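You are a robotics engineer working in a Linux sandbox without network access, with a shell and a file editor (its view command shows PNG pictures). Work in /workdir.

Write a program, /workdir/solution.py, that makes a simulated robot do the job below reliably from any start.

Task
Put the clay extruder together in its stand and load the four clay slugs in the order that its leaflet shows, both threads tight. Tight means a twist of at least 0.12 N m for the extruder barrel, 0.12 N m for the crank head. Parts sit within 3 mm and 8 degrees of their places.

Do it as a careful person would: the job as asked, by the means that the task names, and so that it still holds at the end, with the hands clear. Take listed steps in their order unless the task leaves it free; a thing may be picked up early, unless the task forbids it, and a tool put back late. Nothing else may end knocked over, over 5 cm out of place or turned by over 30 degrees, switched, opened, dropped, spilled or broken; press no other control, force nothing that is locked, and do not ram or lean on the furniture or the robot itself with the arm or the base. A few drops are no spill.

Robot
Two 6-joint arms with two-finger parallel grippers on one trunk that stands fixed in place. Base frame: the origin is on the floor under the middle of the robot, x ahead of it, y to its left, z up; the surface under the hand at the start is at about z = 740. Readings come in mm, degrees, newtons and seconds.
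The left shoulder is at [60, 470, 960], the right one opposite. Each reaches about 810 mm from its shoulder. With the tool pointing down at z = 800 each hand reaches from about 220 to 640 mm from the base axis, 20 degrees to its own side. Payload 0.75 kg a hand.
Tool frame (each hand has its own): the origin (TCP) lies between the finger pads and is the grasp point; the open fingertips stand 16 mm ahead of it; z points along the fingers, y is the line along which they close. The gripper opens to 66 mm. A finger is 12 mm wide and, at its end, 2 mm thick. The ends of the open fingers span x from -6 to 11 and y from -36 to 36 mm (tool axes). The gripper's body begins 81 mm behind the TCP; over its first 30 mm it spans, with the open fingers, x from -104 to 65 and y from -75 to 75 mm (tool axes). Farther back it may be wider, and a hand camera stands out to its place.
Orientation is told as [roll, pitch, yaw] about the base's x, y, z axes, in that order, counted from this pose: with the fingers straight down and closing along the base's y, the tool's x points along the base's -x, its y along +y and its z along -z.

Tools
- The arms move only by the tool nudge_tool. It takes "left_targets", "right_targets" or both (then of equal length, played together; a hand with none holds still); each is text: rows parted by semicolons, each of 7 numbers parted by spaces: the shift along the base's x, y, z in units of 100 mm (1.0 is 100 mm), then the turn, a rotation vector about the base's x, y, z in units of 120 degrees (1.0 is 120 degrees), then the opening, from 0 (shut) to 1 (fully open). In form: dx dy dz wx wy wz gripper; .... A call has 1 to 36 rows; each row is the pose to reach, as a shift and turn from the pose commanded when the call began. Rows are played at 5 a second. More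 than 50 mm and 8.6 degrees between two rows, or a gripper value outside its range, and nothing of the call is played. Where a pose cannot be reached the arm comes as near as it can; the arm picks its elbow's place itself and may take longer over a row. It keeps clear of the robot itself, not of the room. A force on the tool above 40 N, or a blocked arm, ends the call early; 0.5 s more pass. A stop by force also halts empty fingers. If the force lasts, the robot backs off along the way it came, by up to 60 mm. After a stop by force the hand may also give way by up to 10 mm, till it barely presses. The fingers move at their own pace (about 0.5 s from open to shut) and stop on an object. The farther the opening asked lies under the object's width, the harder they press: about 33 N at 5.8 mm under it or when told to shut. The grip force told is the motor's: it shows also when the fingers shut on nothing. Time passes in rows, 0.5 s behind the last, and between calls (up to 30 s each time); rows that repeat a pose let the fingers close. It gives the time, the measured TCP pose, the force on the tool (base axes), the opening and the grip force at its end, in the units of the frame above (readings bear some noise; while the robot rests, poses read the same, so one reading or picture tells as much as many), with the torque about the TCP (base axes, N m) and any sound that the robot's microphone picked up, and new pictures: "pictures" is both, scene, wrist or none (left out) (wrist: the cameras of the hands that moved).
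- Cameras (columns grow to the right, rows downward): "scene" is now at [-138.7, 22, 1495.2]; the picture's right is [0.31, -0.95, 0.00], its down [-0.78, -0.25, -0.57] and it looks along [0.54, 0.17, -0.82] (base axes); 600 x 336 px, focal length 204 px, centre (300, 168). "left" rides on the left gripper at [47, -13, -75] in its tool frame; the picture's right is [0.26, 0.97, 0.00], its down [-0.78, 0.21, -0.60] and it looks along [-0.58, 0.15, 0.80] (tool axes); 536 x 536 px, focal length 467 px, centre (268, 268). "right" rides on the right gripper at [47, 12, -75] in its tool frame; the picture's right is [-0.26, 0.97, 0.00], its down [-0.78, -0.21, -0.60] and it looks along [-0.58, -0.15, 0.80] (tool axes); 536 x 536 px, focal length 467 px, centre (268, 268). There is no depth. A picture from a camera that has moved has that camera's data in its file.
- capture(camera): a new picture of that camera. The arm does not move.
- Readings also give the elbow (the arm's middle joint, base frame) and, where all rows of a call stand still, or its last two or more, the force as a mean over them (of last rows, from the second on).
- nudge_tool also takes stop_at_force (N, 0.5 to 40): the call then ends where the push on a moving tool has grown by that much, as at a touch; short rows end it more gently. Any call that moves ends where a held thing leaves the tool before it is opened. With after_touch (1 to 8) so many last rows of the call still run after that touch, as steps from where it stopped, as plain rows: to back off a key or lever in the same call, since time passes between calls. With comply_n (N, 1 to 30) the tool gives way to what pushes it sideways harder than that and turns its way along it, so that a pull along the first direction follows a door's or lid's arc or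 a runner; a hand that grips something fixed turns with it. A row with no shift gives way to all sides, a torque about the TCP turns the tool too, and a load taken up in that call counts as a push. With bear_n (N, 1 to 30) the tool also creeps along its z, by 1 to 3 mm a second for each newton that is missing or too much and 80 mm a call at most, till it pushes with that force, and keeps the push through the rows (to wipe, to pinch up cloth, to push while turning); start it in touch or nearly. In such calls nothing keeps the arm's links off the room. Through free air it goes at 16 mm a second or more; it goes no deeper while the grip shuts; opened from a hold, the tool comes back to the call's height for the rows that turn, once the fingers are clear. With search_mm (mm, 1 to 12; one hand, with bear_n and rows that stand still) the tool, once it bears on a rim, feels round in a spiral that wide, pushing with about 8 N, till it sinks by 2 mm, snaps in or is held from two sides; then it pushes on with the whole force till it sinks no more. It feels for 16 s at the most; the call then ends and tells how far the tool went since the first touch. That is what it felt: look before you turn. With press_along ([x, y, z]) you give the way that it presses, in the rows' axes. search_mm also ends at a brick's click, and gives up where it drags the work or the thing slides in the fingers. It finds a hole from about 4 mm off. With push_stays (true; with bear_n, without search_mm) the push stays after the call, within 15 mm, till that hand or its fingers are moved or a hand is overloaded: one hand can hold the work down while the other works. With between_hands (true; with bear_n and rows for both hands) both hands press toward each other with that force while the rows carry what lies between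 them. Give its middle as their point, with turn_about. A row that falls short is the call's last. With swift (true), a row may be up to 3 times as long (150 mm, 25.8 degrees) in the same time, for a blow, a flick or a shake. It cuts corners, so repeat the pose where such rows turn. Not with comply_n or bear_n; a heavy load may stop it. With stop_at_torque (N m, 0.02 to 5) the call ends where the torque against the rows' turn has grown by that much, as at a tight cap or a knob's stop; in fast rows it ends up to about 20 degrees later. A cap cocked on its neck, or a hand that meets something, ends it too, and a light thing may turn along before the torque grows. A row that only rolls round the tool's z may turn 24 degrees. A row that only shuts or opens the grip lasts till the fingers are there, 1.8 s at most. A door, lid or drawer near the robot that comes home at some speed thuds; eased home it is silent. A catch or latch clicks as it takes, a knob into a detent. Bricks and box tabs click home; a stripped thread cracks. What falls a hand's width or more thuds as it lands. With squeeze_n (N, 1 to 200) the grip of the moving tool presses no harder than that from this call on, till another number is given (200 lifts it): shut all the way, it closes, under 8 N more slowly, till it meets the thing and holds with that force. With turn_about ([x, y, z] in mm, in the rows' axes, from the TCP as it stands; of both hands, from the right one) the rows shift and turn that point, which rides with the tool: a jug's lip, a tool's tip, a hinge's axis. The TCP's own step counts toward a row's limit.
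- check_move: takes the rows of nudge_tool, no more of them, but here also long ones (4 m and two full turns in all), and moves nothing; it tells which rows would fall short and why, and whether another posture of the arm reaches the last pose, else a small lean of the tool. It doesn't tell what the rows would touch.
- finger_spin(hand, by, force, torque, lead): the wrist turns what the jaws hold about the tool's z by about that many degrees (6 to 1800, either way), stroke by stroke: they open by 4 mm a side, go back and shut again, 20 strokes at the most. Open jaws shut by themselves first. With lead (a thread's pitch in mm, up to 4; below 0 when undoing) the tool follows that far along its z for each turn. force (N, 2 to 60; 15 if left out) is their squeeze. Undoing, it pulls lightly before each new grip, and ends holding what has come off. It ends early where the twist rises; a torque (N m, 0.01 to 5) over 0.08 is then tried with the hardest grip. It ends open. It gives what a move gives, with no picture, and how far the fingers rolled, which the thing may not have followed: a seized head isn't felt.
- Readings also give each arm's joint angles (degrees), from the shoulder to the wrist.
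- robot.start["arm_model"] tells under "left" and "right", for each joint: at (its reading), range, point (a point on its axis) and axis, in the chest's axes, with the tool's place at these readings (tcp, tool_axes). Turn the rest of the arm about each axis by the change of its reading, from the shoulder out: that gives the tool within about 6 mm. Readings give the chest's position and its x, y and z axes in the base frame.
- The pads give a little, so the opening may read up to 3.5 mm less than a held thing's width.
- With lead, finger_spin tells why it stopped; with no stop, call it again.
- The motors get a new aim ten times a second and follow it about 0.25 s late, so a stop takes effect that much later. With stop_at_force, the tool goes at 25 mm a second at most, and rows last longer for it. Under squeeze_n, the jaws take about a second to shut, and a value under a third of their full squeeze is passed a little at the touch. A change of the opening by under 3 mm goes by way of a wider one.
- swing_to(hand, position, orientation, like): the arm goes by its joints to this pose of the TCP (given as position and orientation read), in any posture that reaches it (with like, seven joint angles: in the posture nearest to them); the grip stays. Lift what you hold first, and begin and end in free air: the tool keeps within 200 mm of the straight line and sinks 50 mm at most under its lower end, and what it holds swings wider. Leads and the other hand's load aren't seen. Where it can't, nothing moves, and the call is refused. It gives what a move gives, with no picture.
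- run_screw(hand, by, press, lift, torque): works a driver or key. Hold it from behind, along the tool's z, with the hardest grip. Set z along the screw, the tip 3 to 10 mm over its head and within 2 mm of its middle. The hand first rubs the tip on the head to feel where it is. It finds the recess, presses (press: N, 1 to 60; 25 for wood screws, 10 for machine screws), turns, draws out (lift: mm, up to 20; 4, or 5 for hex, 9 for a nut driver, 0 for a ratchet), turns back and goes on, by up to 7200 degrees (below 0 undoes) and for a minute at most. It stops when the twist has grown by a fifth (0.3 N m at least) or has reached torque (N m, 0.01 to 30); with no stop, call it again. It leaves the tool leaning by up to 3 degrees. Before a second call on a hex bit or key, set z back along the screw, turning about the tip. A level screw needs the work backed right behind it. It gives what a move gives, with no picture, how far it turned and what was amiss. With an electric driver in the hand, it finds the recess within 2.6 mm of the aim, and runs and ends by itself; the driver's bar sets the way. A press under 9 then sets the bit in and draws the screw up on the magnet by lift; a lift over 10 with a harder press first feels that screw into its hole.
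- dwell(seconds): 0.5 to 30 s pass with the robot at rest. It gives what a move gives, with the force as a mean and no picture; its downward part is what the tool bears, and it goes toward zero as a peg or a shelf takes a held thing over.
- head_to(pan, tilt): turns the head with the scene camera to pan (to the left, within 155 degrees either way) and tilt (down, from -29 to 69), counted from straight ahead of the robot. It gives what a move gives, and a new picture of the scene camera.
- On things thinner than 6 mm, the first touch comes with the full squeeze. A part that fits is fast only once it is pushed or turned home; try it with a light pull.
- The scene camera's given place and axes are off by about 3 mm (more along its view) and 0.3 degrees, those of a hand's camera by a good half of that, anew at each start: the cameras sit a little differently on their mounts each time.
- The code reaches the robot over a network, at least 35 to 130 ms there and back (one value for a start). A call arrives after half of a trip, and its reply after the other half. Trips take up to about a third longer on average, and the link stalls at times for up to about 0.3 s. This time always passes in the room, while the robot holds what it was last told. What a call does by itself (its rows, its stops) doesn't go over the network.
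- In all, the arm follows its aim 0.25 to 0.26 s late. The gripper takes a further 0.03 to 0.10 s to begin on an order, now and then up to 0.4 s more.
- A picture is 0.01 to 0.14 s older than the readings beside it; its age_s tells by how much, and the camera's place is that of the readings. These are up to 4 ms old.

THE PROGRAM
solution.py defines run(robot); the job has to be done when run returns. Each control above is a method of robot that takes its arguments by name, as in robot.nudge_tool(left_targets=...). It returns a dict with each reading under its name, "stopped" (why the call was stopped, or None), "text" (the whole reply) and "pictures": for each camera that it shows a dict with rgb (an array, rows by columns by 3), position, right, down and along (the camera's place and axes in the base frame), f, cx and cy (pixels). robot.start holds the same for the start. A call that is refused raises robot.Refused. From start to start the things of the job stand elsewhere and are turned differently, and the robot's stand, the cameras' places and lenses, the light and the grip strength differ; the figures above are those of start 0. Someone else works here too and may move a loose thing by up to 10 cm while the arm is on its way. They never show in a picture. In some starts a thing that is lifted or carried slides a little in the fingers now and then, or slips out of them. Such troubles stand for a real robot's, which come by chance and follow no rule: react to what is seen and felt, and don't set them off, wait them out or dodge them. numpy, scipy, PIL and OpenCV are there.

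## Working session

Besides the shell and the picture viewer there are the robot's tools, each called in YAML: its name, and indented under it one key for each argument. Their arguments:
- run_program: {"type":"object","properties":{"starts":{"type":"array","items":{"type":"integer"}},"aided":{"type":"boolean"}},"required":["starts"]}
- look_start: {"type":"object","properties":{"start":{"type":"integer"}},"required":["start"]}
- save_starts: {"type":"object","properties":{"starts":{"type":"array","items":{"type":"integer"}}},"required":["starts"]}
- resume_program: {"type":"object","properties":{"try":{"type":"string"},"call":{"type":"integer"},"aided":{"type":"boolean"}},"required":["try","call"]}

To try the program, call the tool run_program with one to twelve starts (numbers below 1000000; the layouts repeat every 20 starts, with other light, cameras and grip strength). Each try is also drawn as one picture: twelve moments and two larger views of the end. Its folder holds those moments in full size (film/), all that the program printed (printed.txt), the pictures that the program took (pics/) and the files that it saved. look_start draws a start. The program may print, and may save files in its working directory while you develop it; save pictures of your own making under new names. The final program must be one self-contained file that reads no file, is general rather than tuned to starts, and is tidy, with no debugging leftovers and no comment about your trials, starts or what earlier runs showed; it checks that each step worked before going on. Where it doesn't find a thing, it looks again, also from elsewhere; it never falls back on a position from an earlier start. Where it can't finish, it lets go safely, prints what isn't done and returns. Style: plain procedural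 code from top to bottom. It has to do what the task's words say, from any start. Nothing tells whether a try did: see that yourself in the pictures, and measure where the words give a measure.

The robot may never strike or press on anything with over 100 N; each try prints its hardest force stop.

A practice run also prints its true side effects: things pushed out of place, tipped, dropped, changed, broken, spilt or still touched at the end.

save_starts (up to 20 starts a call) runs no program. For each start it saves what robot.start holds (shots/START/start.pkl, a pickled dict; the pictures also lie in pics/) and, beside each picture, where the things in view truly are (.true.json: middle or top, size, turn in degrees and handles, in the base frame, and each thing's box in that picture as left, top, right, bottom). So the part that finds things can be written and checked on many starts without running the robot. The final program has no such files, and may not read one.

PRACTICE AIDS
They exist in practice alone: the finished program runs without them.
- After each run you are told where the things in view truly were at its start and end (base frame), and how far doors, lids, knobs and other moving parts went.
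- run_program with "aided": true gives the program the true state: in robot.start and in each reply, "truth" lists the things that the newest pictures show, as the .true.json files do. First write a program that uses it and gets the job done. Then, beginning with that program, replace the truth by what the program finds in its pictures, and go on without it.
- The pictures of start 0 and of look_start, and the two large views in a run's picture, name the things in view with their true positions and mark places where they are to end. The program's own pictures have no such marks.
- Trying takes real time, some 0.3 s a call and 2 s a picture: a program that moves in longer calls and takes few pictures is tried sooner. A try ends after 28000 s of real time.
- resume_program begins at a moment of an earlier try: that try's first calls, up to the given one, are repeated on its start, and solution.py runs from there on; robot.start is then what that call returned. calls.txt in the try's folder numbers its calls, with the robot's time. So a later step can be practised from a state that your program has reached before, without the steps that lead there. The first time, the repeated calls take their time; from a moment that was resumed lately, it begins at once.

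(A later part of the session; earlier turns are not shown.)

```bash
cd /workdir && cat dev/src/60_handle.py; cat dev/x2.py dev/x_res.py
```

```text
# ---------------------------------------------------------------- picking up and putting in

SOCKET_TOP = 50.75
SHIFTS = np.vstack([np.zeros(3), 3 * np.eye(3), -3 * np.eye(3)])


def assembly(job):
    """The stand with those parts in it that show from outside."""
    return joined([STAND] + [placed(PARTS[name]["shape"], *pose) for name, pose in job["seats"].items()])


def mouth(job):
    """The stand's uppermost part, with its origin in the mouth that takes the next one, and that mouth's height."""
    if not job["seats"]:
        return raised(STAND, -SOCKET_TOP), SOCKET_TOP
    name, (_, seat) = list(job["seats"].items())[-1]
    return raised(PARTS[name]["shape"], -PARTS[name]["height"]), seat[2] + PARTS[name]["height"]


def mouth_place(job):
    return job["stand"][1] + UP * mouth(job)[1]


def tool_place(grip, R, p):
    """The tool's position for gripping, turned as R, at the point p."""
    return p - R @ [grip[1], 0, grip[2]]


def grip_pose(grip, p, yaw, tilt):
    """The tool's pose for gripping an upright part that stands at p."""
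    R = pointing(yaw, tilt)
    return R, tool_place(grip, R, p + UP * grip[0])


def best_yaw(arm, grip, solids, points, R, p, tilt, period):
    """How well it suits to hold a part at this pose, and the best yaw for that."""
    middle = outward(arm, p)
    first = middle + wrapped(heading(R[:, 1]) - middle, period) if period else middle
    yaws = [yaw for yaw in first + np.arange(-12, 13) * (period or 10) if abs(yaw - middle) <= 120]
    return max((comfort(arm, solids, points, *grip_pose(grip, p, yaw, tilt)) - abs(yaw - middle) / 90, yaw)
               for yaw in yaws)


def entry_yaw(job, arm, name, solids, grip, tilt):
    """How well it suits to bring a part to the mouth with this grip and tilt, and the best yaw for that."""
    points, period = hand_points(PARTS[name]["width"] + 18), 60 * (name == "nozzle")
    return best_yaw(arm, grip, solids, points, job["stand"][0], mouth_place(job) + UP * 15, tilt, period)


def plan(job, name):
    """Choose the arm and how to turn the tool for picking a part up, such that it can be put in as well."""
    part = PARTS[name]
    R, p = job["places"][name]
    round_part, round_stand = obstacles(job, p), obstacles(job, job["stand"][1])
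    points = hand_points(part["width"] + 18)
    coming_in = np.vstack([points, points - [0, 0, 25]])
    best = dict(score=-np.inf)
    for tilt, arm in itertools.product(sorted(range(-16, 57, 4), key=abs), job["arms"]):
        if best["score"] > 10 - abs(tilt) / 8:
            break
        picking, yaw = best_yaw(arm, part["grip"], round_part, coming_in, R, p, tilt, part["period"])
        score = min(picking, entry_yaw(job, arm, name, round_stand, part["grip"], tilt)[0]) - abs(tilt) / 8
        if score > best["score"]:
            best = dict(score=score, arm=arm, R=pointing(yaw, tilt))
    return best


def set_fingers(job, arm, opening, **options):
    move(job, arm, [arm["aim"]] * 2, opening, **options)


def rise(job, arm, height):
    """Lift the tool straight up."""
    pose = tool_pose(arm)
    glide(job, arm, *lifted(arm, pose, pose[1][2] + height))


def over(arm, name, grip, R, p):
    """The pose from which the open fingers come down round a part, to the pose R, p."""
    return lifted(arm, (R, p - R[:, 2] * (PARTS[name]["height"] - grip[0] - grip[2] + 32)))


def close_in(job, arm, name, R, p, level=1.3):
    """Bring the open fingers down round a part, to within `level` of this pose's height."""
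    arm["asked"] = min(PARTS[name]["width"] + 18, FULL_OPENING)
    steer(job, arm, *lifted(arm, (R, p - R[:, 2] * 8)), 2.5, 4)
    steer(job, arm, R, p, 1.1, level)


def shut_on(job, arm, name, by_its_ends=False):
    """Shut the fingers on a part, and check that they hold something of its size."""
    set_fingers(job, arm, 0, squeeze_n=PARTS[name]["squeeze"])
    arm["width"] = PARTS[name]["height" if by_its_ends else "width"]
    if not holds(arm):
        raise Trouble(f"the fingers did not close on {called(name)}")


def measure_part(job, arm, name):
    """Fit a part anew from just above its place. A die that was lost may lie on its rest or beside it."""
    (R, p), view = job["places"][name], look(job, arm)
    if name in job["fallen"] and (lean(R) > 2 or at_stand(job, p)):
        fit = fit_fallen(view, name, [R], middle_of(name, R, p), 4, 25)
    else:
        levels = (0, -DIE_REST, DIE_REST) if name == "die" and name in job["fallen"] else (0,)
        fit = max((fit_part(view, name, R, p + UP * level, 4, 25) for level in levels), key=merit)
    if fit["share"] < 0.55 or np.linalg.norm(fit["p"] - p) > 20:
        raise Trouble(f"{called(name)} is no longer where it was")
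    job["places"][name] = fit["R"], fit["p"]
    return fit


def pick(job, arm, name, grip, R):
    """Grip a part with the tool turned as R, and lift it.

    On the stand, the fingertips keep above the mouth. Near the base, the part is drawn out from under its edge.
    """
    R_part, p_part = job["places"][name]
    travel(job, arm, *over(arm, name, grip, R, tool_place(grip, R, p_part + R_part[:, 2] * grip[0])), FULL_OPENING)
    fit = measure_part(job, arm, name)
    R = fit["R"] @ R_part.T @ R
    p = tool_place(grip, R, fit["p"] + fit["R"][:, 2] * grip[0])
    if at_stand(job, middle_of(name, fit["R"], fit["p"])):
        tips = box([-2, -PARTS[name]["width"] / 2, 16], [8, PARTS[name]["width"] / 2, 16])
        p[2] = max(p[2], mouth_place(job)[2] + 2 - (tips @ R[2]).min())
        close_in(job, arm, name, R, p)
    elif name == "die" and name in job["fallen"]:
        close_in(job, arm, name, R, p + UP * 5)
        press_down(job, arm, R, p - UP * 3, 0.5)
    else:
        close_in(job, arm, name, R, p)
    shut_on(job, arm, name, abs(R[:, 1] @ fit["R"][:, 2]) > 0.7)
    R, p = tool_pose(arm)
    off_base = np.array([np.clip(SHADE_EDGE - p[0], 0, 15), 0, 0])
    off_middle = R[:, 1] @ (middle_of(name, fit["R"], fit["p"]) - p)
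    arm["load"] = dict(name=name, R=R.T @ fit["R"], p=R.T @ (fit["p"] - p) - [0, off_middle, 0],
                       origin=(fit["R"], fit["p"] + off_base))
    del job["places"][name]
    glide(job, arm, *lifted(arm, (R, p + off_base), p[2] + 25))


def holding_pose(arm, R, p):
    """The tool's pose that holds its load at p, upright in the frame R, with the pads closing along that frame's y."""
    load = arm["load"]
    up = load["R"][:, 2]
    sideways = np.array([0, 1, 0]) - up * up[1]
    sideways /= np.linalg.norm(sideways)
    R_tool = R @ np.array([np.cross(sideways, up), sideways, up])
    return R_tool, p - R_tool @ load["p"]


def measure_mouth(job, view):
    """The pose of the stand's uppermost mouth as this picture shows it."""
    top, height = mouth(job)
    R, p = job["stand"][0], job["stand"][1] + UP * height
    shape = raised(assembly(job), -height)
    whole = best_fit(view, shape, [(R, p + shift) for shift in SHIFTS], [3, 3, 3, 1, 1, 1.5], 16)
    fit = fit_shape(view, dict(top, planes=shape["planes"]), whole["R"], whole["p"], [0.7, 0.7, 0.7, 0.7, 0.7, 1.5])
    if fit["share"] < 0.45 or fit["count"] < 20:
        raise Trouble("the extruder doesn't show as it should")
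    return whole["R"], fit["p"]


def hover(job, arm, yaw):
    """Bring the load over the mouth, as little to one side as lets the camera see it, and measure both."""
    entry = mouth_place(job)
    rim = entry + loop(15, 0)
    choices = []
    for x, y in itertools.product(range(-30, 31, 5), repeat=2):
        R, p = holding_pose(arm, turn(UP * yaw), entry + turn(UP * yaw) @ [x, y, 16])
        seen = visible(arm["view"], project(arm["view"], (rim - p) @ R)).mean()
        choices.append((min(seen, 0.85) - np.hypot(x, y) / 70 + min(slack(arm, R, p) - 3, 0) / 10, R, p))
    _, R, p = max(choices, key=lambda choice: choice[0])
    travel(job, arm, *lifted(arm, (R, p)))
    return measure_mouth(job, look(job, arm))


def let_go(job, arm, height, back=0.0):
    """Stop pressing, open the fingers, and draw the hand so far back along them and then up by this height."""
    arm["load"] = None
    glide(job, arm, *tool_pose(arm))
    set_fingers(job, arm, FULL_OPENING)
    if back:
        R, p = tool_pose(arm)
        glide(job, arm, *lifted(arm, (R, p - R[:, 2] * back)))
    rise(job, arm, height)


def above_grip(name, grip="grip"):
    """How far the open hand has to rise to come clear of a part."""
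    return PARTS[name]["height"] - PARTS[name][grip][0] + 25


def fingertip_room(arm):
    """How far the load may go into the mouth before the fingertips meet the rim. With the crank they pass outside."""
    load = arm["load"]
    if load["name"] == "crank":
        return np.inf
    return min((np.array([x, 0, 16]) - load["p"]) @ load["R"][:, 2] for x in (-3, 9))


def line_up(job, arm, name):
    """Hold the load just over the mouth, turned to fit. Gives its frame and the mouth's place."""
    up, foot = arm["load"]["R"][:, 2], arm["load"]["p"]
    tilt = heading([-up[2], -up[0]])
    suits, yaw = entry_yaw(job, arm, name, obstacles(job, job["stand"][1]), (0, foot[0], foot[2]), tilt)
    if suits < -5:
        raise Trouble(f"{called(name)} has swung in the fingers, too far to be put in")
    R_mouth, entry = hover(job, arm, yaw)
    R = R_mouth @ turn(UP * (yaw - heading(R_mouth[:, 0])))
    if name == "nozzle":
        held = R_mouth.T @ holding_pose(arm, R, entry)[0] @ arm["load"]["R"]
        R = R @ turn(-UP * wrapped(heading(held[:, 0]), 60))
    steer(job, arm, *holding_pose(arm, R, entry + R[:, 2] * 11), 2, 3)
    look(job, arm)
    steer(job, arm, *holding_pose(arm, R, entry + R[:, 2] * max(3.5, 1.5 - fingertip_room(arm))), 0.6, 1.5)
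    return R, entry


def lower(job, arm, name, R, entry):
    """Lower the load into the mouth as far as the fingertips allow (the die not at all). Tells if it went in."""
    wanted, enough, hardest = PARTS[name]["entering"]
    if not wanted:
        return True
    depth = min(wanted, fingertip_room(arm) - 1)
    return press_down(job, arm, *holding_pose(arm, R, entry - R[:, 2] * depth), hardest) < max(depth - enough, 1.5)


def note_put_in(job, arm):
    """Note that the load is now in the stand."""
    name = arm["load"]["name"]
    if "rest" in PARTS[name]:
        turned = heading((job["stand"][0].T @ tool_pose(arm)[0] @ arm["load"]["R"])[:, 0])
        job["seats"][name] = turn(UP * turned * (name == "crank")), UP * PARTS[name]["rest"]
    job["put_in"].append(name)


def put_in(job, arm, name):
    """Set the load into the mouth and let go of it. A loose part slides down the rest of the way."""
    look(job, arm)
    for _ in range(3):
        if lower(job, arm, name, *line_up(job, arm, name)):
            break
        rise(job, arm, 20)
    else:
        raise Trouble(f"{called(name)} did not go in")
    note_put_in(job, arm)
    let_go(job, arm, above_grip(name))


def set_down(job, arm, R_part, place):
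    """Set the load down on a place, turned as R_part, and let go of it."""
    load = arm["load"]
    R = R_part @ load["R"].T
    middle = R @ middle_of(load["name"], load["R"], load["p"])
    p = place - [middle[0], middle[1], (load_points(load) @ R[2]).min()]
    rise(job, arm, 25)
    travel(job, arm, *lifted(arm, (R, p + UP * 15)))
    press_down(job, arm, R, p - UP * 3, 0.0)
    job["places"][load["name"]] = R_part, R @ load["p"] + p
    let_go(job, arm, above_grip(load["name"]), 25)


# ---------------------------------------------------------------- standing a fallen part up

def clear_place(job, arm, solids):
    """A place on the table that has room round it and lies well within the arm's reach."""
    places = job["stand"][1] + [(x, y, 0) for x in range(-120, 101, 20) for y in range(-260, 261, 20)]
    return max(places, key=lambda place: min(clearance(solids, place + loop(5, 5, 4)), 70)
               - abs(np.linalg.norm((place - arm["shoulder"])[:2]) - 450) / 8)


def settling(name, angle):
    """What it costs to let go of a part that leans by this angle: the least if it surely drops on its foot."""
    quarters = round(abs(angle) / 90)
    tipping = heading([PARTS[name]["height"], PARTS[name]["width"]])
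    off = abs(wrapped(angle, 90))
    return 7 * quarters + off / 15 if off < (90 - tipping if quarters == 1 else tipping) / 2 else np.inf


def ways_to_turn(job, arm, name, grip, points):
    """The ways to move a fallen part to a clear place, as (worth, its orientation, the tool's, its pose there).

    Gripped by its sides, it can be tipped up. Gripped by its ends, it can only be laid down more handily.
    """
    part, R_part, solids = PARTS[name], job["places"][name][0], obstacles(job)
    place = clear_place(job, arm, solids)
    settings = [(*best_yaw(arm, grip, solids, points, np.eye(3), place, tilt, 0), tilt) for tilt in range(-50, 81, 5)]
    crosswise = pointing(best_yaw(arm, grip, solids, points, turn(UP * outward(arm, place)), place, 0, 180)[1], 0)
    ends = [R_part] if "seat" in part else [R_part, R_part @ turn([180, 0, 0])]
    ways = []
    for tilt in range(-180, 180, 5):
        endings = [(room / 2 - settling(name, wrapped(tilt - last)) + np.cos(np.radians(last)), pointing(yaw, last))
                   for room, yaw, last in settings if room > 0]
        worth, R_there = max(endings, key=lambda ending: ending[0], default=(-np.inf, DOWN))
        ways += [(worth, end, end @ pointing(yaw, tilt), R_there)
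                 for end in ends for yaw in range(0, 360, 30 if part["period"] else 10)]
        ways += [(-15, R_part, R_part @ turn([side, 0, 0]) @ pointing(0, tilt), crosswise)
                 for side in (90, -90) if name not in TALL_PARTS]
    return [(worth - R[2, 2], end, R, (R_there @ R.T @ end, place)) for worth, end, R, R_there in ways
            if worth > -np.inf and R[2, 2] < -0.55 and abs(R[2, 1]) < 0.15]


def turn_over(job, name):
    """Pick a fallen part up and set it down upright, or else so that it can be stood up next time."""
    part, (R_part, foot) = PARTS[name], job["places"][name]
    grip, middle = (part["body"], 3, 16 if name == "die" else 12), middle_of(name, R_part, foot)
    solids = obstacles(job, np.linspace(foot, foot + R_part[:, 2] * part["height"], 5))
    points = hand_points(part["width"] + 18)
    choices = []
    for arm in job["arms"]:
        for worth, end, R, goal in ways_to_turn(job, arm, name, grip, points):
            room = comfort(arm, solids, points, R, tool_place(grip, R, middle + UP * 5))
            if room > 0:
                choices.append((worth + room, arm, end, R, goal))
    if not choices:
        raise Trouble(f"{called(name)} lies where no hand can grip it")
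    _, arm, end, R, goal = max(choices, key=lambda choice: choice[0])
    job["places"][name] = end, middle - end[:, 2] * grip[0]
    pick(job, take_turn(job, arm), name, grip, R)
    arm["load"]["origin"] = goal
    set_down(job, arm, *goal)
def poke(job, arm, goal, hardest):
    entry = mouth_place(job)
    solids, points = obstacles(job, entry), hand_points(FULL_OPENING)
    choices = [(*best_yaw(arm, FINGERTIPS, solids, points, job["stand"][0], entry + UP * 25, tilt, 0), tilt)
               for tilt in range(0, 45, 4)]
    _, yaw, tilt = max(choices, key=lambda choice: choice[0] - choice[2] / 8)
    travel(job, arm, *lifted(arm, grip_pose(FINGERTIPS, entry + UP * 35, yaw, tilt)))
    entry = measure_mouth(job, look(job, arm))[1]
    set_fingers(job, arm, 0, squeeze_n=10)
    steer(job, arm, *grip_pose(FINGERTIPS, entry + np.append(goal[:2], 20), yaw, tilt), 1.0, 3)
    R,p=grip_pose(FINGERTIPS, entry + goal, yaw, tilt)
    gap=press_down(job, arm, R,p, 2)
    print('gap',gap,yaw,tilt)
    for swing in (40,-40,40,-40,0):
        S=R@turn(UP*swing)
        glide(job,arm,S,tool_place(FINGERTIPS,S,entry+goal+UP*max(gap-4,0)),press=2)
        S,q=tool_pose(arm);tip=q+S@[3,0,16]-entry;gap=tip[2]-goal[2]
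        print(swing,tip,arm['reply'][arm['side']+'_force'])
    rise(job, arm, 32 - goal[2])
    set_fingers(job, arm, FULL_OPENING)
def body(robot):
    job=resume('/workdir/runs/041_start278/ck/0066_die.pkl',95);job['put_in'].append('die');job['working']=arm=job['arms'][1];job['places'].pop('die',None)
    for k in range(3):
        view = look_down(job, arm, mouth_place(job))
        R, entry = measure_mouth(job, view)
        sq=lies_square(view, 'die', R, entry, 0.3);print('square',sq)
        if sq or k==2: break
        poke(job, arm, where_to_push(view, 'die', entry), 4)
run=guarded(body)
def resume(ck,n):
    job=restore(ck);W.n=n
    for a in job['arms']:
        take_readings(a,W.start);a['asked']=FULL_OPENING if a['opening']>60 else 0;take_over(job,a)
    return job
```

```bash
cd /workdir && ls runs/042_start278 runs/042_start278/* | head -60; cat runs/042_start278/printed.txt | tail -40; cat dev/zoom2.py dev/dbg.py
```

```text
runs/042_start278/calls.pkl
runs/042_start278/calls.txt
runs/042_start278/film.png
runs/042_start278/log.txt
runs/042_start278/printed.txt
runs/042_start278/solution.py

runs/042_start278:
calls.pkl
calls.txt
film
film.png
log.txt
ov
pics
printed.txt
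solution.py
views

runs/042_start278/film:
00_0s.png
01_20s.png
02_42s.png
03_65s.png
04_86s.png
05_109s.png
06_134s.png
07_165s.png
08_193s.png
09_247s.png
10_296s.png
11_342s.png

runs/042_start278/ov:
0099_001_measure_mouth.png
0101_002_measure_mouth.png
0121_003_measure_mouth.png
0123_004_measure_mouth.png
0146_005_measure_mouth.png

runs/042_start278/pics:
122_right.json
122_right.png
126_right.json
126_right.png
129_right.json
129_right.png
152_right.json
152_right.png
155_right.json
155_right.png
181_right.json
181_right.png

runs/042_start278/views:
0099_001.pkl
0101_002.pkl
0121_003.pkl
0123_004.pkl
0146_005.pkl
square False
gap 4.89211908627351 50.389413458099526 24
40 [ 3.9  0.6 -6.1] [-4.9, -9.9, 7.4]
-40 [ 8.3 -0.7 -7.1] [3.2, -0.3, 7.0]
40 [ 8.5 -2.8 -7.9] [1.4, -4.0, 5.1]
-40 [ 8.4 -0.9 -8.1] [17.0, 13.7, 5.6]
0 [  6.7   0.4 -10.1] [-3.8, -9.9, 2.4]
square False
gap 0.6087678241506183 50.389413458099526 24
40 [ 5.9 -2.4 -8.6] [-3.0, -9.4, 4.2]
-40 [ 5.6 -1.4 -9. ] [-2.1, -10.8, 3.7]
40 [ 4.2 -1.2 -9.8] [-7.1, -14.4, 3.4]
-40 [ 4.8 -1.8 -8. ] [-11.0, -19.8, 3.5]
0 [  5.3   1.4 -11.9] [13.7, 13.4, 3.2]
square False
# zoom2 cols z half size run:call ... : crops round the stand's axis from saved fit views
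import sys,glob,pickle,cv2,numpy as np
for f in sorted(glob.glob('dev/src/*.py'))[:3]: exec(open(f).read())
cols=int(sys.argv[1]);half=float(sys.argv[2]);S=int(sys.argv[3]);T=[]
for a in sys.argv[4:]:
  r,ns=a.split(':')
  for n in ns.split(','):
    f=sorted(glob.glob('runs/%s*/views/%04d_*.pkl'%(r,int(n))))[-1];v=pickle.load(open(f,'rb'))
    P=v['fit']['p'];c=project(v,P);h=half*v['f']/np.linalg.norm(P-v['p']);s=-S/(2*h)
    im=(255*(v['rgb'][...,::-1]/255.)**.6).astype(np.uint8)
    o=cv2.warpAffine(im,np.array([[s,0,S/2-c[0]*s],[0,s,S/2-c[1]*s]]),(S,S),flags=cv2.INTER_CUBIC);cv2.putText(o,r[4:]+' '+n,(3,14),0,.45,(0,255,255));T.append(o)
while len(T)%cols:T.append(T[0]*0)
cv2.imwrite('view/tmp.png',np.vstack([np.hstack(T[k:k+cols]) for k in range(0,len(T),cols)]))
import pickle,os,time,sys
np.set_printoptions(precision=1,suppress=True,linewidth=220)
class Wrap:
    def __init__(s,robot): s.r=robot;s.start=robot.start;s.Refused=robot.Refused;s.n=0;s.t=0;s.last=robot.start
    def __getattr__(s,name):
        f=getattr(s.r,name)
        def g(**k):
            s.n+=1;r=f(**k);s.t=r.get('clock',s.t);s.last=r
            if r.get('stopped'): log('STOP',name,r['stopped'])
            known=('clock','left_','right_','chest','head pan','stops so','left joints','right joints')
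            extra=[l for l in r['text'].splitlines() if l.strip() and not l.startswith(known)]
            if extra: log('TEXT',name,' | '.join(extra)[:400])
            return r
        return g
W=None;NV=[0]
LOG=[None]
def log(*a):
    LOG[0]=LOG[0] or open('log.txt','w');print('%4d %6.1f'%(W.n,W.t),*a,flush=True,file=LOG[0])
def fitstr(f): return 'share %.2f n %d p %s r %s sd %s'%(f['share'],f['count'],f['p'],turn_of(f['R']),np.sqrt(np.diag(f['cov'])))
_make_view=make_view
def make_view(pic):
    v=_make_view(pic);v['rgb']=np.asarray(pic['rgb']);return v
def overlay(v,shape,R,p,tag):
    P,uv,n,o=edge_points(v,shape,R,p);im=np.ascontiguousarray(v['rgb'][::-1,::-1,::-1]);uv=535-uv;size=400
    im=(255*(im/255.)**.75).astype(np.uint8)
    c,hf=((uv.min(0)+uv.max(0))/2,np.ptp(uv,axis=0).max()/2+25) if len(uv) else (np.array([268,268]),268)
    s=size/(2*hf);M=np.array([[s,0,-(c[0]-hf)*s],[0,s,-(c[1]-hf)*s]]);o=cv2.warpAffine(im,M,(size,size),flags=cv2.INTER_CUBIC)
    for u in uv: cv2.circle(o,tuple(int(x) for x in M@np.r_[u,1]*8),8,(0,0,255),-1,cv2.LINE_AA,3)
    NV[0]+=1;cv2.putText(o,'%d %s'%(W.n,tag),(3,14),0,.5,(0,255,255));os.makedirs('ov',exist_ok=True);cv2.imwrite('ov/%04d_%03d_%s.png'%(W.n,NV[0],tag.split()[0]),o)
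def keep(v,**k):
    os.makedirs('views',exist_ok=True)
    pickle.dump(dict({a:b for a,b in v.items() if a!='smooth'},**k),open('views/%04d_%03d.pkl'%(W.n,NV[0]),'wb'))
_best_fit=best_fit
def best_fit(view,shape,starts,spread,search):
    f=_best_fit(view,shape,starts,spread,search);who=sys._getframe(1).f_code.co_name
    log('  fit',who,fitstr(f),'from',starts[0][1]);overlay(view,shape,f['R'],f['p'],who+' %.2f'%f['share']);keep(view,who=who,fit=f,start=starts[0],shape=shape)
    return f
_fit_fallen=fit_fallen
def fit_fallen(view,name,turns,*a):
    f=_fit_fallen(view,name,turns,*a);shape=PARTS[name]['shape'];who='fallen'
    log('  fit fallen',name,'lean %.0f hd %.0f'%(lean(f['R']),heading(f['R'][:,2])),fitstr(f),'from',a[0])
    if f['share']>0.5 or len(turns)==1: overlay(view,shape,f['R'],f['p'],who+' %.2f'%f['share']);keep(view,who=who,fit=f,shape=shape)
    return f
_steer=steer;_move=move;TR=[None]
def move(job,arm,poses,*a,**k):
    _move(job,arm,poses,*a,**k)
    if TR[0]: TR[0]()
def steer(job,arm,R,p,*a,**k):
    out=[]
    def note():
        Rn,pn=tool_pose(arm);m=p-pn;out.append('%.1f,%.1f,%.1f/%.1f'%(*m,np.linalg.norm(turn_of(R@Rn.T))))
    note();TR[0]=note
    try: return _steer(job,arm,R,p,*a,**k)
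    finally: TR[0]=None;log('  steer',*a,' '.join(out),'| lead',arm['trim'])
_travel=travel
def travel(job,arm,R,p,*a,**k):
    t=W.t;_travel(job,arm,R,p,*a,**k);log('  travel',arm['side'],'%.0fs'%(W.t-t),'miss',p-tool_pose(arm)[1])
def state(arm,tag):
    r=arm['reply'];s=arm['side'];R,p=tool_pose(arm)
    log(' ',tag,'tcp',p,'yaw %.1f'%(heading(R[:,1])-90),'F',np.array(r[s+'_force']),'T',r[s+'_torque'][2],'op',arm['opening'])
_stroke=stroke
def stroke(job,arm,name,angle,*a,**k):
    state(arm,'grip');out=[];p0=tool_pose(arm)[1];y0=heading(tool_pose(arm)[0][:,1]);tw=PARTS[name]['twist'];dev=[]
    def ax(): R,p=tool_pose(arm);return p+R@[tw[1],0,tw[2]]
    a0=ax()
    def note(): out.append('%.0f'%(100*twist_felt(arm)));dev.append(ax()-a0)
    TR[0]=note
    try: r=_stroke(job,arm,name,angle,*a,**k)
    finally:
        TR[0]=None;log('  twists',' '.join(out))
    log('  stroke %.0f turned %.0f'%(angle,(y0-heading(tool_pose(arm)[0][:,1]))%360),'dev',np.min(dev,0),np.max(dev,0),'op',arm['opening']);return r
def brief(x):
    if isinstance(x,dict): return x['side'] if 'side' in x else '' if 'robot' in x or 'smooth' in x else '{'+' '.join('%s=%s'%(k,brief(v)) for k,v in x.items())+'}'
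    if isinstance(x,np.ndarray): return 'R'+str(turn_of(x)) if x.shape==(3,3) else str(x)
    if isinstance(x,(tuple,list)): return '('+' '.join(brief(v) for v in x[:6])+')'
    if isinstance(x,float): return '%.2f'%x
    return str(x)
def traced(name,before=False):
    f=globals()[name]
    def g(*a,**k):
        if before: log(name,*[brief(x) for x in a])
        try: r=f(*a,**k)
        except Trouble as e: log(name,'TROUBLE',e);raise
        if not before: log(' ',name,*([] if before else [brief(x) for x in a]),'->',brief(r))
        return r
    globals()[name]=g
_press_down=press_down
def press_down(job,arm,R,p,*a,**k):
    global glide
    g=glide;out=[]
    def glide(job,arm,*b,**kk):
        g(job,arm,*b,**kk)
        if len(b)>3: out.append('%g:%.1f,%.1f,%.1f'%(b[3],*(tool_pose(arm)[1]-p)))
    try: return _press_down(job,arm,R,p,*a,**k)
    finally: glide=g;log('  down',' '.join(out))
_ring_share=ring_share;RINGS=[]
def ring_share(v,ring):
    r=_ring_share(v,ring);RINGS.append(r)
    if len(RINGS)==42: log('  rings %.2f'%max(RINGS),''.join('%d'%min(9,10*x) for x in RINGS));RINGS.clear()
    return r
_rise=rise
def rise(job,arm,h):
    p=tool_pose(arm)[1];_rise(job,arm,h);log('  rise',h,tool_pose(arm)[1]-p)
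for _n in('plan','line_up','measure_mouth','lower','perched','fingertip_room','plan_strokes','measure_seat'): traced(_n)
for _n in('locate','pick','put_in','look_at','screw','poke','set_down','turn_over','note_loss','recover','check_inside'): traced(_n,True)
_set_fingers=set_fingers
def set_fingers(job,arm,opening,**k):
    _set_fingers(job,arm,opening,**k);log('  fingers',opening,'->',arm['opening'],arm['reply'][arm['side']+'_grasp_force'])
def checkpoint(job,tag):
    os.makedirs('ck',exist_ok=True);pickle.dump({k:v for k,v in job.items() if k!='robot'},open('ck/%04d_%s.pkl'%(W.n,tag),'wb'));log('CHECKPOINT',tag)
def restore(path):
    job=pickle.load(open(path,'rb'));job['robot']=W;W.n=int(os.path.basename(path)[:4]);return job
def snap(job,arm,tag):
    v=tool_view(job,arm);os.makedirs('ov',exist_ok=True);im=np.ascontiguousarray(v['rgb'][::-1,::-1,::-1]);NV[0]+=1
    cv2.putText(im,'%d %s'%(W.n,tag),(3,14),0,.5,(0,255,255));cv2.imwrite('ov/%04d_%03d_snap.png'%(W.n,NV[0]),im)
    R,p=tool_pose(arm);keep(dict(v,R=R@v['R'],p=R@v['p']+p),who=tag,stand=job['stand'])

def guarded(body):
    def run(robot):
        global W;W=Wrap(robot)
        try: body(W)
        except Exception as e:
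            import traceback;log(traceback.format_exc());print('EXC',repr(e))
    return run

CALLS=[]
_play=play
def play(job,arm,poses,*a,**k):
    before=arm['aim'];r=_play(job,arm,poses,*a,**k);rp=arm['reply'];sd=arm['side']
    CALLS.append(dict(n=W.n,t=W.t,side=sd,rows=len(poses),qc=inverse(arm,*poses[-1]),qr=inverse(arm,*arm['read']),qj=np.delete(rp[sd+'_joint angles'],2),aim=poses[-1],read=arm['read'],true=tool_pose(arm),
        F=rp[sd+'_force'],T=rp[sd+'_torque'],op=arm['opening'],stopped=r,tag=TAG[0],load=arm['load'] and dict(arm['load'])))
    with open('calls.pkl','ab') as f: pickle.dump(CALLS[-1],f)
    return r
TAG=['']

_print=print
def print(*a,**k):
    _print(*a,**k)
    if 'file' not in k: log('PRINT',*a)
```

```bash
cd /workdir && cat dev/src/50_find.py dev/src/40_see.py
```

```text
# ---------------------------------------------------------------- finding the parts

PLATE_TOP, POST_TOP, DIE_REST = 14.0, 51.0, 15.0


def scene_view(job, pan=0.0, tilt=56.0):
    """A picture of the head's camera, with both arms out of its way."""
    for arm in job["arms"]:
        park(job, arm)
    return make_view(job["robot"].head_to(pan=pan, tilt=tilt)["pictures"]["scene"])


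def survey(job):
    """Find the stand and the leaflet, and read the slugs' order."""
    for pan, tilt in ((0, 56), (0, 45), (15, 50), (-15, 50), (8, 38), (-8, 62)):
        view = scene_view(job, pan, tilt)
        stand = find_stand(view)
        leaflet = stand and find_leaflet(view, stand[1])
        order = leaflet and read_order(view, leaflet)
        if order:
            job.update(stand=stand, leaflet=leaflet, order=order, area=work_area(stand, leaflet))
            job["clutter"] = clutter(job, view)
            return
    raise Trouble("the stand and its leaflet were not made out")


def fit_part(view, name, R, p, doubt, search, any_turn=False):
    """Fit an upright part near this pose. Its place is least sure along the line of sight."""
    part = PARTS[name]
    turns = range(0, part["period"], 15) if any_turn and part["period"] else [0]
    away = turn(UP * heading(p - view["p"]))[:, 0]
    shifts = (0, -1, 1, -2, 2) if len(turns) == 1 else (0, -1, 1)
    starts = [(turn(UP * angle) @ R, p + shift * doubt * away) for angle in turns for shift in shifts]
    return best_fit(view, part["shape"], starts, [doubt, doubt, 2.5, 0.5, 0.5, 8 if part["period"] else 0], search)


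def merit(fit):
    """How far a fit is to be believed. Parts seldom lean, and a leaning fit may be the true pose's mirror image."""
    return (fit["share"] - min(abs(wrapped(lean(fit["R"]), 90)), 20) / 150) * min(fit["count"], 45)


def is_sure(fit):
    """Whether so much of a part's edges was met that it is not mistaken for another thing."""
    return fit["share"] > (0.75 if fit["count"] < 120 else 0.62)


def fit_fallen(view, name, turns, middle, doubt, search):
    """Fit a part that may lie any way and on anything, with its body near this point and turned about as one of these.

    So free a fit meets more edges by chance, which is taken off its share.
    """
    height = PARTS[name]["body"]
    shape = raised(PARTS[name]["shape"], -height)
    fit = max((fit_shape(view, shape, R, middle, [doubt, doubt, 3, 10, 10, 10], search) for R in turns), key=merit)
    return dict(fit, p=fit["p"] - fit["R"][:, 2] * height, share=fit["share"] - 0.08)


def ways_to_lie(name):
    """Orientations near all those in which a fallen part may come to rest."""
    if name in TALL_PARTS:
        ways = itertools.product(range(0, 360, 12), [100 if name == "crank" else 90], [0])
    elif name == "nozzle":
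        ways = itertools.product(range(0, 360, 30), range(0, 181, 30), (0, 30))
    else:
        ways = itertools.product(range(0, 360, 30), (0, 25) if name == "die" else (0, 30, 60, 90), [0])
    return [turn(UP * yaw) @ turn([0, tip, 0]) @ turn(UP * roll) for yaw, tip, roll in ways if tip % 180 or yaw == 0]


def middle_of(name, R, p):
    """The middle of a part's body."""
    return p + R[:, 2] * PARTS[name]["body"]


def without_others(job, view, name):
    """The view with the robot's base, the extruder and the tall parts other than this one marked as covered.

    A fallen part may lie on the stand's plate or post, so these stay free then.
    """
    pixels = np.moveaxis(np.indices(view["covered"].shape)[::-1], 0, -1)
    view = dict(view, covered=view["covered"] | (at_height(view, pixels, BASE_TOP)[..., 0] < BASE_EDGE))
    plate, socket, post, *parts = assembly(job)["solids"]
    cover(view, dict(solids=[socket] + parts + [plate, post] * (name not in job["fallen"])), *job["stand"], 0)
    for other, pose in job["places"].items():
        if other != name and other in TALL_PARTS:
            cover(view, PARTS[other]["shape"], *pose, 1)
    return view


def levels_under(job, point):
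    """The heights over the table of the surfaces on which something may rest whose middle is over this point."""
    local = ((point - job["stand"][1]) @ job["stand"][0])[:2]
    off_plate, off_post = (np.abs(local) - [54.6, 75]).max(), (np.abs(local - [34.3, 0]) - [12.3, 14]).max()
    levels = (0, off_plate > -3), (PLATE_TOP, off_plate < 5), (POST_TOP, off_post < 5)
    return [level for level, is_under in levels if is_under]


def lying_height(name):
    """About how high a fallen part's body lies over what it rests on."""
    return min(PARTS[name]["width"] / 2, 0.6 * PARTS[name]["height"])


def spotted(job, view, name):
    """The places at which a picture shows something like this part, upright."""
    view = without_others(job, view, name)
    spots = spot(job, view, PARTS[name]["marks"]) + (spot_in_shade(job, view) if name == "white" else [])
    return [place for _, place in spots]


def spotted_fallen(job, view, name):
    """The points at which a picture shows something like this part's body, if the part may have fallen."""
    if name not in job["fallen"]:
        return []
    view, height, radius = without_others(job, view, name), lying_height(name), PARTS[name]["width"] / 2 + 2
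    spots = [found for colour in PARTS[name]["looks"] for found in spot(job, view, [(colour, height, radius, 1.0)])]
    points = [(level, at_height(view, project(view, place + UP * height), TABLE + level + height))
              for _, place in sorted(spots, key=lambda found: -found[0]) for level in (0, PLATE_TOP, POST_TOP)]
    return [point for level, point in points if level in levels_under(job, point)]


def looks_right(job, view, name, fit):
    """Whether the small thing that was fitted has this part's colour. White looks grey in the shade."""
    middle = middle_of(name, fit["R"], fit["p"])
    inside = middle + np.vstack([loop(14 if name == "nozzle" else 4, z, 12) for z in (-4, 0, 4)])
    tint = np.median(seen_at(view, table_tints(view, job["area"] == 1), inside), axis=0)
    colour = min(SLUG_COLOURS + ("brass", "blue"), key=lambda colour: np.linalg.norm(tint - TINTS[colour]))
    grey = colour == "black" and tint[2] > -0.28 and middle[0] < SHADE_EDGE and "white" not in job["put_in"]
    return ("white" if grey else colour) in PARTS[name]["looks"]


def blotchiness(view, p):
    """How uneven the top of a slug at p looks. Clay is plain, unlike print that happens to show the same edges."""
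    top = p + np.vstack([loop(radius, 15, 12) for radius in (1.5, 3, 4.5, 6)])
    brightness = seen_at(view, view["smooth"], top).mean(1)
    return brightness.std() / (brightness.mean() + 25)


def recognise(job, view, name):
    """The best fit of a part to a picture of a hand's camera, or None."""
    alone, middles = without_others(job, view, name), spotted_fallen(job, view, name)
    places = [place + UP * DIE_REST * (name == "die") for place in spotted(job, view, name)]
    if name not in TALL_PARTS:
        places = [place for place in places if 0 in levels_under(job, place)]
        places += [middle - UP * lying_height(name) for middle in middles]
    fits = [fit_part(alone, name, np.eye(3), place, 9, 16, any_turn=True) for place in places]
    if name in SLUG_COLOURS:
        fits = [dict(fit, share=fit["share"] - 3 * blotchiness(view, fit["p"]) * (fit["p"][0] > SHADE_EDGE))
                for fit in fits]
    fits += [fit_fallen(alone, name, ways_to_lie(name), middle, 6, 12) for middle in middles]
    fits = [fit for fit in fits if fit["share"] > 0.55 and fit["count"] > (30 if middles and fit["share"] < 0.8 else 20)
            and (name not in SLUG_COLOURS or looks_right(job, view, name, fit))]
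    return max(fits, key=merit, default=None)


def nearer_arm(job, place):
    return min(job["arms"], key=lambda arm: np.linalg.norm((place - arm["shoulder"])[:2]))


def take_turn(job, arm):
    """Have the other arm make room for this one."""
    park(job, job["arms"][arm is job["arms"][0]])
    job["working"] = arm
    return arm


def sight(job, name, place):
    """Look for a part round a place with the nearer hand's camera, and from other sides where it is only glimpsed.

    Gives its pose from a clear and well centred picture, or None.
    """
    for swing in (0, 0, 50, -50):
        arm = take_turn(job, nearer_arm(job, place))
        facing_base = 70 * np.sign(outward(arm, place)) * (place[0] < SHADE_EDGE)
        target = np.append(place[:2], TABLE + levels_under(job, place)[-1] + PARTS[name]["height"] / 2)
        view = look_at(job, arm, target, 270 - abs(swing), swing + facing_base)
        fit = view and recognise(job, view, name)
        if not fit:
            break
        before, place = place, middle_of(name, fit["R"], fit["p"])
        if is_sure(fit) and np.linalg.norm((place - before)[:2]) < 45:
            return fit["R"], fit["p"]
    return None


def at_stand(job, place):
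    return np.linalg.norm((place - job["stand"][1])[:2]) < 25


def perched(job, arm, name):
    """The pose of a fallen part that lies on top of the mouth instead of in it, or None."""
    entry = mouth_place(job) + UP * 5
    view = look_at(job, arm, entry, 200)
    if not view:
        return None
    fits = [fit_fallen(view, name, ways_to_lie(name), middle, 4, 20) for middle in [entry, *entry + loop(11, 0, 3)[:3]]]
    fits = [fit for fit in fits if fit["share"] > 0.68 and looks_right(job, view, name, fit)]
    fit = max(fits, key=merit, default=None)
    return fit and (fit["R"], fit["p"])


def locate(job, view, name):
    """Find a part: where the head spots it, where it was last seen, then all over the table, from the base on."""
    likely = spotted_fallen(job, view, name) + spotted(job, view, name)
    last_seen = [job["places"].pop(name)[1]] if name in job["places"] else []
    everywhere = [np.array([x, job["stand"][1][1] + y, TABLE]) for x in np.linspace(205, job["stand"][1][0] + 110, 3)
                  for y in (0, 150, -150, 300, -300)]
    for place in likely[:1] + last_seen + likely[1:] + everywhere:
        on_mouth = name in job["fallen"] and at_stand(job, place)
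        pose = on_mouth and perched(job, take_turn(job, nearer_arm(job, place)), name) or sight(job, name, place)
        if pose:
            job["places"][name] = pose
            return
    job["fallen"].add(name)
    raise Trouble(f"{called(name)} was not found")


def look_for(job, name):
    """Find a part, and the tall ones too if they are no longer where they were: they stand in the hands' way."""
    view = scene_view(job)
    job["clutter"] = clutter(job, view)
    for other in TALL_PARTS:
        known = job["places"].get(other)
        stayed = known and any(np.linalg.norm((place - known[1])[:2]) < 25 for place in spotted(job, view, other))
        if other != name and other not in job["put_in"] and not stayed:
            locate(job, view, other)
    locate(job, view, name)


# ---------------------------------------------------------------- looking with the hand's camera

ORIGIN = np.eye(3), np.zeros(3)
LOWEST_LOOK = TABLE + 135


def tool_view(job, arm):
    """A new picture of the hand's camera, placed in the tool's frame, with the fingers marked as covered."""
    move(job, arm, [arm["aim"]], pictures="wrist")
    view = make_view(arm["reply"]["pictures"][arm["side"]])
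    R, p = arm["read"]
    view["R"], view["p"] = arm["camera"] or (R.T @ view["R"], R.T @ (view["p"] - p))
    if not arm["camera"]:
        find_camera(arm, view)
    cover(view, fingers(max(arm["opening"], 17)), *ORIGIN)
    return view


def find_camera(arm, view):
    """Learn how the camera sits on its mount, from where it sees the open fingertips."""
    view["covered"][int(0.62 * len(view["covered"])):] = 1
    fit = fit_shape(view, fingers(arm["opening"]), *ORIGIN, [1.7] * 3 + [0.17] * 3, 20)
    view["covered"][:] = 0
    if fit["share"] > 0.6:
        arm["camera"] = view["R"], view["p"] = fit["R"].T @ view["R"], fit["R"].T @ (view["p"] - fit["p"])


def best_fit(view, shape, starts, spread, search):
    """The best of the fits that begin at these poses."""
    fits = [fit_shape(view, shape, R, p, spread, search) for R, p in starts]
    return max(fits, key=lambda fit: fit["share"] * min(fit["count"], 40))


def measure_load(arm, view):
    """Measure how the part sits between the pads now. It may have slid along them, or swung about them."""
    load = arm["load"]
    part = PARTS[load["name"]]
    pivot = load["p"] + load["R"][:, 2] * part["grip"][0]
    down = -tool_pose(arm)[0][2] * [1, 0, 1]
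    shape = raised(part["shape"], -part["grip"][0])
    far = range(0, 25 if load["name"] in TALL_PARTS else 13, 3)
    for swings, slides, enough in (((0, -6, 6), (0, -3, 3), 0.65), ((0, -10, 10, -20, 20), far, 0.45)):
        starts = [(turn([0, swing, 0]) @ load["R"], pivot + slide * down) for swing in swings for slide in slides]
        fit = best_fit(view, shape, starts, [2.5, 0.4, 2.5, 0.7, 3, 0.7], 10)
        if fit["share"] > enough and holds(arm):
            load.update(R=fit["R"], p=fit["p"] - fit["R"][:, 2] * part["grip"][0])
            cover(view, part["shape"], load["R"], load["p"], 4)
            return
    raise Trouble(f"{called(load['name'])} is not in the fingers as it should be")


def holds(arm):
    """Whether the fingers are shut on something as wide as what they were to grip."""
    return arm["asked"] == 0 and -4.5 < arm["opening"] - arm["width"] < 0.2 * arm["width"]


def look(job, arm):
    """A new picture of the hand's camera, placed in the base frame. A held part is measured anew in it."""
    view = tool_view(job, arm)
    if arm["load"]:
        measure_load(arm, view)
    arm["view"] = view
    R, p = tool_pose(arm)
    return dict(view, R=R @ view["R"], p=R @ view["p"] + p)


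def look_at(job, arm, target, distance=270.0, swing=0.0, tilt=0.0):
    """Take a picture of a place from afar, with the hand turned as near to swing and tilt as suits, or give None."""
    solids, points = obstacles(job, target), hand_points(FULL_OPENING)
    camera = np.array([47, -12 * np.sign(arm["shoulder"][1]), -75])
    gaze = np.array([-0.49, 0.12 * np.sign(arm["shoulder"][1]), 0.86])
    choices = []
    for turned, tilted in itertools.product(range(-80, 81, 20), range(-16, 33, 8)):
        R = pointing(outward(arm, target) + turned, tilted)
        p = target - R @ (camera + distance * gaze)
        p[2] = max(p[2], LOWEST_LOOK)
        line = np.linspace(target, p + R @ camera, 30)[2:]
        hidden = clearance(solids, line + UP * 6) < 6
        choices.append((min(comfort(arm, solids, points, R, p - UP * SAG), 8) - 6 * hidden
                        - abs(turned - swing) / 40 - abs(tilted - tilt) / 12, R, p))
    score, R, p = max(choices, key=lambda choice: choice[0])
    if score < -6:
        return None
    travel(job, arm, R, p, FULL_OPENING)
    return look(job, arm)


def look_down(job, arm, target):
    """Take a picture from straight above a place."""
    solids, points = obstacles(job), hand_points(FULL_OPENING)
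    choices = []
    for turned, tilted in itertools.product(range(-160, 161, 20), (-16, -24, -32)):
        R = pointing(outward(arm, target) + turned, tilted)
        p = target + UP * 140 - R @ arm["camera"][1]
        choices.append((comfort(arm, solids, points, R, p - UP * SAG) - abs(turned) / 100, R, p))
    _, R, p = max(choices, key=lambda choice: choice[0])
    travel(job, arm, R, p, FULL_OPENING)
    return look(job, arm)


def calibrate(job):
    """Learn how far each joint lies from its reading, and where the stand is, from several views of the stand."""
    state = np.zeros(18)
    cov = np.diag(np.square([1.5, 1.5, 1.5, 3, 3, 3] * 2 + [15, 15, 0.7, 0.1, 0.1, 6]))
    R_given, p_given = job["stand"]
    shape = raised(STAND, -30)
    for first, arm in zip((0, 6), job["arms"]):
        good = 0
        for distance, swing, tilt in ((310, 0, 0), (230, 60, 0), (230, -60, 0), (260, 0, 24), (220, 0, -8),
                                      (300, 40, 8), (300, -40, 8)):
            R, p = job["stand"][0], job["stand"][1] + UP * 30
            view = look_at(job, arm, p, distance, swing, tilt)
            if not view:
                continue
            jacobian = forward(arm, inverse(arm, *arm["read"]))[2]
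            model = np.c_[np.zeros((6, 12)), np.eye(6)]
            model[:, first:first + 6] = -jacobian
            model[:3, first:first + 6] -= np.radians(np.cross(jacobian[3:].T, p - arm["read"][1])).T
            doubt = model @ cov @ model.T + np.diag(np.square([1, 1, 1, 0.3, 0.3, 0.3]))
            errors = np.random.default_rng(0).multivariate_normal(np.zeros(6), doubt, 10 if good else 40)
            fit = best_fit(view, shape, [(turn(error[3:]) @ R, p + error[:3]) for error in errors],
                           2 * np.sqrt(np.diag(doubt)) + 1, 20 if good else 45)
            if fit["share"] < 0.5 or not arm["camera"]:
                continue
            gain = cov @ model.T @ np.linalg.inv(doubt + 2 * fit["cov"])
            state += gain @ np.r_[fit["p"] - p, turn_of(fit["R"] @ R.T)]
            cov -= gain @ model @ cov
            job["arms"][0]["offsets"], job["arms"][1]["offsets"] = state[:6].copy(), state[6:12].copy()
            job["stand"] = turn(state[15:]) @ R_given, p_given + state[12:15]
            good += 1
            if good == 5:
                break
        park(job, arm)
        if good < 3:
            raise Trouble(f"the {arm['side']} hand's camera doesn't make out the stand")
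```

```bash
cd /workdir && python3 dev/zoom2.py 5 34 320 042_start278:99,101,121,123,146 && echo ok
```

```text
ok
```

View /workdir/view/tmp.png

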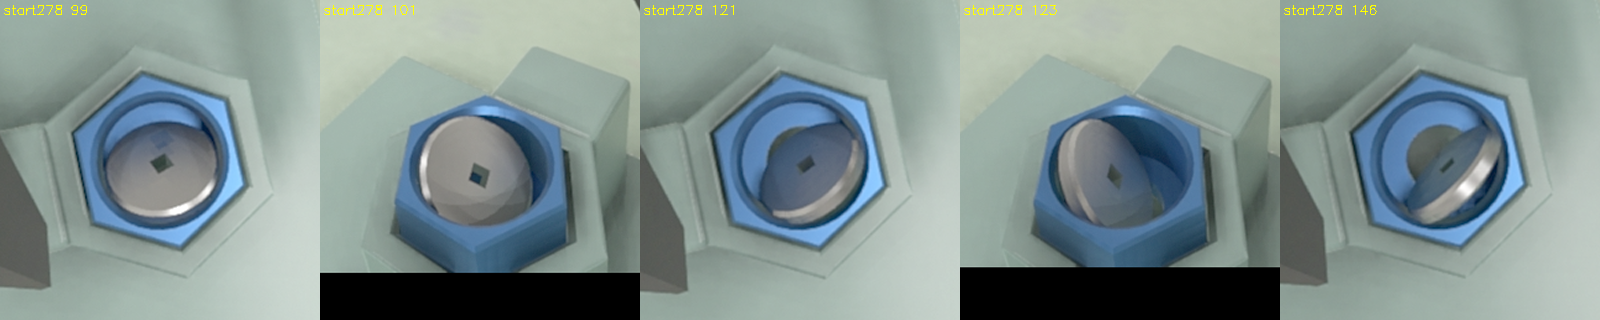

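```bash
cd /workdir && for f in runs/0[34]*/log.txt; do if grep -q " poke" $f; then echo $f; grep -A14 " poke " $f | grep -E "poke|down|STOP" | cut -c1-260; fi; done 2>/dev/null | head -80
```

```text
runs/038_start204/log.txt
 384  858.9 poke  right 3
 393  883.5   down 0:0.1,-0.7,17.9 0:-0.6,-2.5,9.8 0:0.3,-0.2,3.3 0:0.5,0.3,-1.1
runs/038_start237/log.txt
 139  321.5 poke  right 10
 153  352.4   down 0:-0.3,-0.6,21.0 0:-0.5,-0.7,13.2 0:0.3,0.2,9.0 0:1.1,1.3,7.4 0:1.0,1.2,7.4 0.5:0.8,1.0,7.7 1:0.9,1.3,7.6 2:1.1,1.4,7.2 4:1.6,2.1,6.2 4:1.6,2.2,6.1
 159  369.0 poke  right 10
 175  404.7   down 0:-0.8,-1.2,23.1 0:-1.8,-2.5,13.7 0:0.3,0.5,10.6 0:0.1,0.0,8.7 0:0.7,0.7,7.9 0:1.5,1.7,6.7 0:1.2,1.3,7.6 0.5:1.4,1.4,7.1 1:1.5,1.4,7.2 2:1.1,0.9,7.5 4:1.9,1.7,6.2 4:2.3,2.4,5.7
 181  421.4 poke  right 10
 194  450.2   down 0:-0.7,-1.4,19.1 0:-0.7,-1.0,10.0 0:0.5,0.4,7.5 0:1.0,0.9,7.6 0.5:0.9,0.9,7.2 1:1.4,1.3,6.0 1:1.5,1.4,6.0 2:1.6,1.5,5.7 4:1.5,1.4,5.5
 200  466.9 poke  right 10
 215  499.9   down 0:-1.3,-1.4,18.9 0:-0.3,-0.5,16.1 0:0.3,-0.6,11.7 0:0.2,0.0,8.4 0:0.9,0.5,7.3 0:1.4,1.1,6.9 0.5:1.4,0.9,7.2 1:1.4,0.8,7.1 2:1.2,0.7,7.0 4:2.1,1.3,6.3 4:2.5,1.7,5.9
runs/039_start237/log.txt
 143  326.1 poke  right [ -3.5  -4.3 -10. ]
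 156  354.7   down 0:-1.6,-1.4,19.8 0:-1.2,-1.9,11.8 0:0.2,0.2,10.7 0:0.2,0.2,10.5 0.5:0.5,-0.3,10.0 1:0.7,-0.5,9.9 2:0.8,-0.7,9.6 4:-0.3,-0.7,1.1 4:0.3,0.1,0.6
runs/040_start241/log.txt
 395  807.0 poke  right [-0. -0. -3.] 4
 406  834.6   down 0:0.0,-0.4,18.6 0:0.2,0.2,18.3 0.5:0.1,-0.3,13.6 0.5:0.2,-0.5,8.6 0.5:0.7,-0.2,5.4 0.5:0.1,-0.8,1.2 0.5:0.1,0.3,0.1
 442  912.2 poke  left [-0. -0. -3.] 4
 457  946.9   down 0:0.4,1.5,20.4 0:1.3,-0.2,14.8 0:0.9,0.3,10.6 0:0.8,1.8,6.3 0:0.9,0.9,-1.4
runs/041_start278/log.txt
  97  215.6 poke  right [ -0.    5.5 -10. ] 8
 118  257.4   down 0:2.4,0.1,26.8 0:0.1,-1.2,20.0 0:-0.8,-0.4,15.5 0:0.7,1.1,13.8 0:-0.9,-1.2,8.9 0:0.8,0.5,7.7 0:1.2,0.8,6.6 0:1.6,0.4,6.3 0.5:1.4,-0.3,6.4 1:1.2,-1.0,5.6 1:1.4,-1.0,5.6 2:1.6,-1.1,5.4 4:2.0,-1.2,5.3 8:2.3,-1.5,4.9
 124  276.7 poke  right [ -0.1   5.5 -10. ] 8
 138  306.1   down 0:0.1,-0.5,29.3 0:-1.4,-0.6,21.7 0:-1.1,-0.4,13.9 0:-0.8,-0.8,5.7 0:1.0,-0.4,5.9 0.5:1.4,-0.1,6.3 1:1.6,-0.1,6.0 2:1.7,-0.8,5.4 4:1.5,-1.6,4.9 8:1.9,-1.6,4.4
 144  325.4 poke  right [  0.3   5.5 -10. ] 8
 162  362.8   down 0:0.6,0.1,27.1 0:1.2,0.9,25.8 0:-0.2,-0.5,18.1 0:0.2,-0.7,12.3 0:0.0,-0.5,6.4 0:0.7,-0.2,5.6 0:2.3,1.1,6.5 0.5:1.7,0.5,6.8 1:1.7,0.7,6.0 1:1.8,0.7,5.9 2:1.6,0.4,5.9 4:1.3,-1.3,4.9 4:1.5,-1.1,4.5 8:1.7,-1.3,4.3
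 168  382.1 poke  right [  0.4   5.5 -10. ] 8
 186  418.1 STOP nudge_tool stopped in row 4 (right hand): the force on the tool passed its limit at 40 N (the readings are from after the stop); the commanded pose is now the measured one
 187  418.9   down 0:0.2,0.1,28.6 0:-1.0,-0.1,21.1 0:-0.0,-0.1,13.1 0:-0.0,0.6,8.8 0:1.4,0.4,7.5 0:1.1,0.9,6.7 0:1.2,0.8,6.9 0.5:0.9,0.5,7.0 1:1.3,0.8,6.4 2:1.1,0.4,6.5 4:0.1,-1.1,5.2 4:0.3,-1.1,4.9
 187  418.9 poke TROUBLE the right arm was stopped: stopped in row 4 (right hand): the force on the tool passed its limit at 40 N (the readings are from after the stop); the commanded pose is now the measured one
 214  491.1 poke  right [  4.7  -2.8 -10. ] 8
 216  494.7 poke TROUBLE the extruder doesn't show as it should
```

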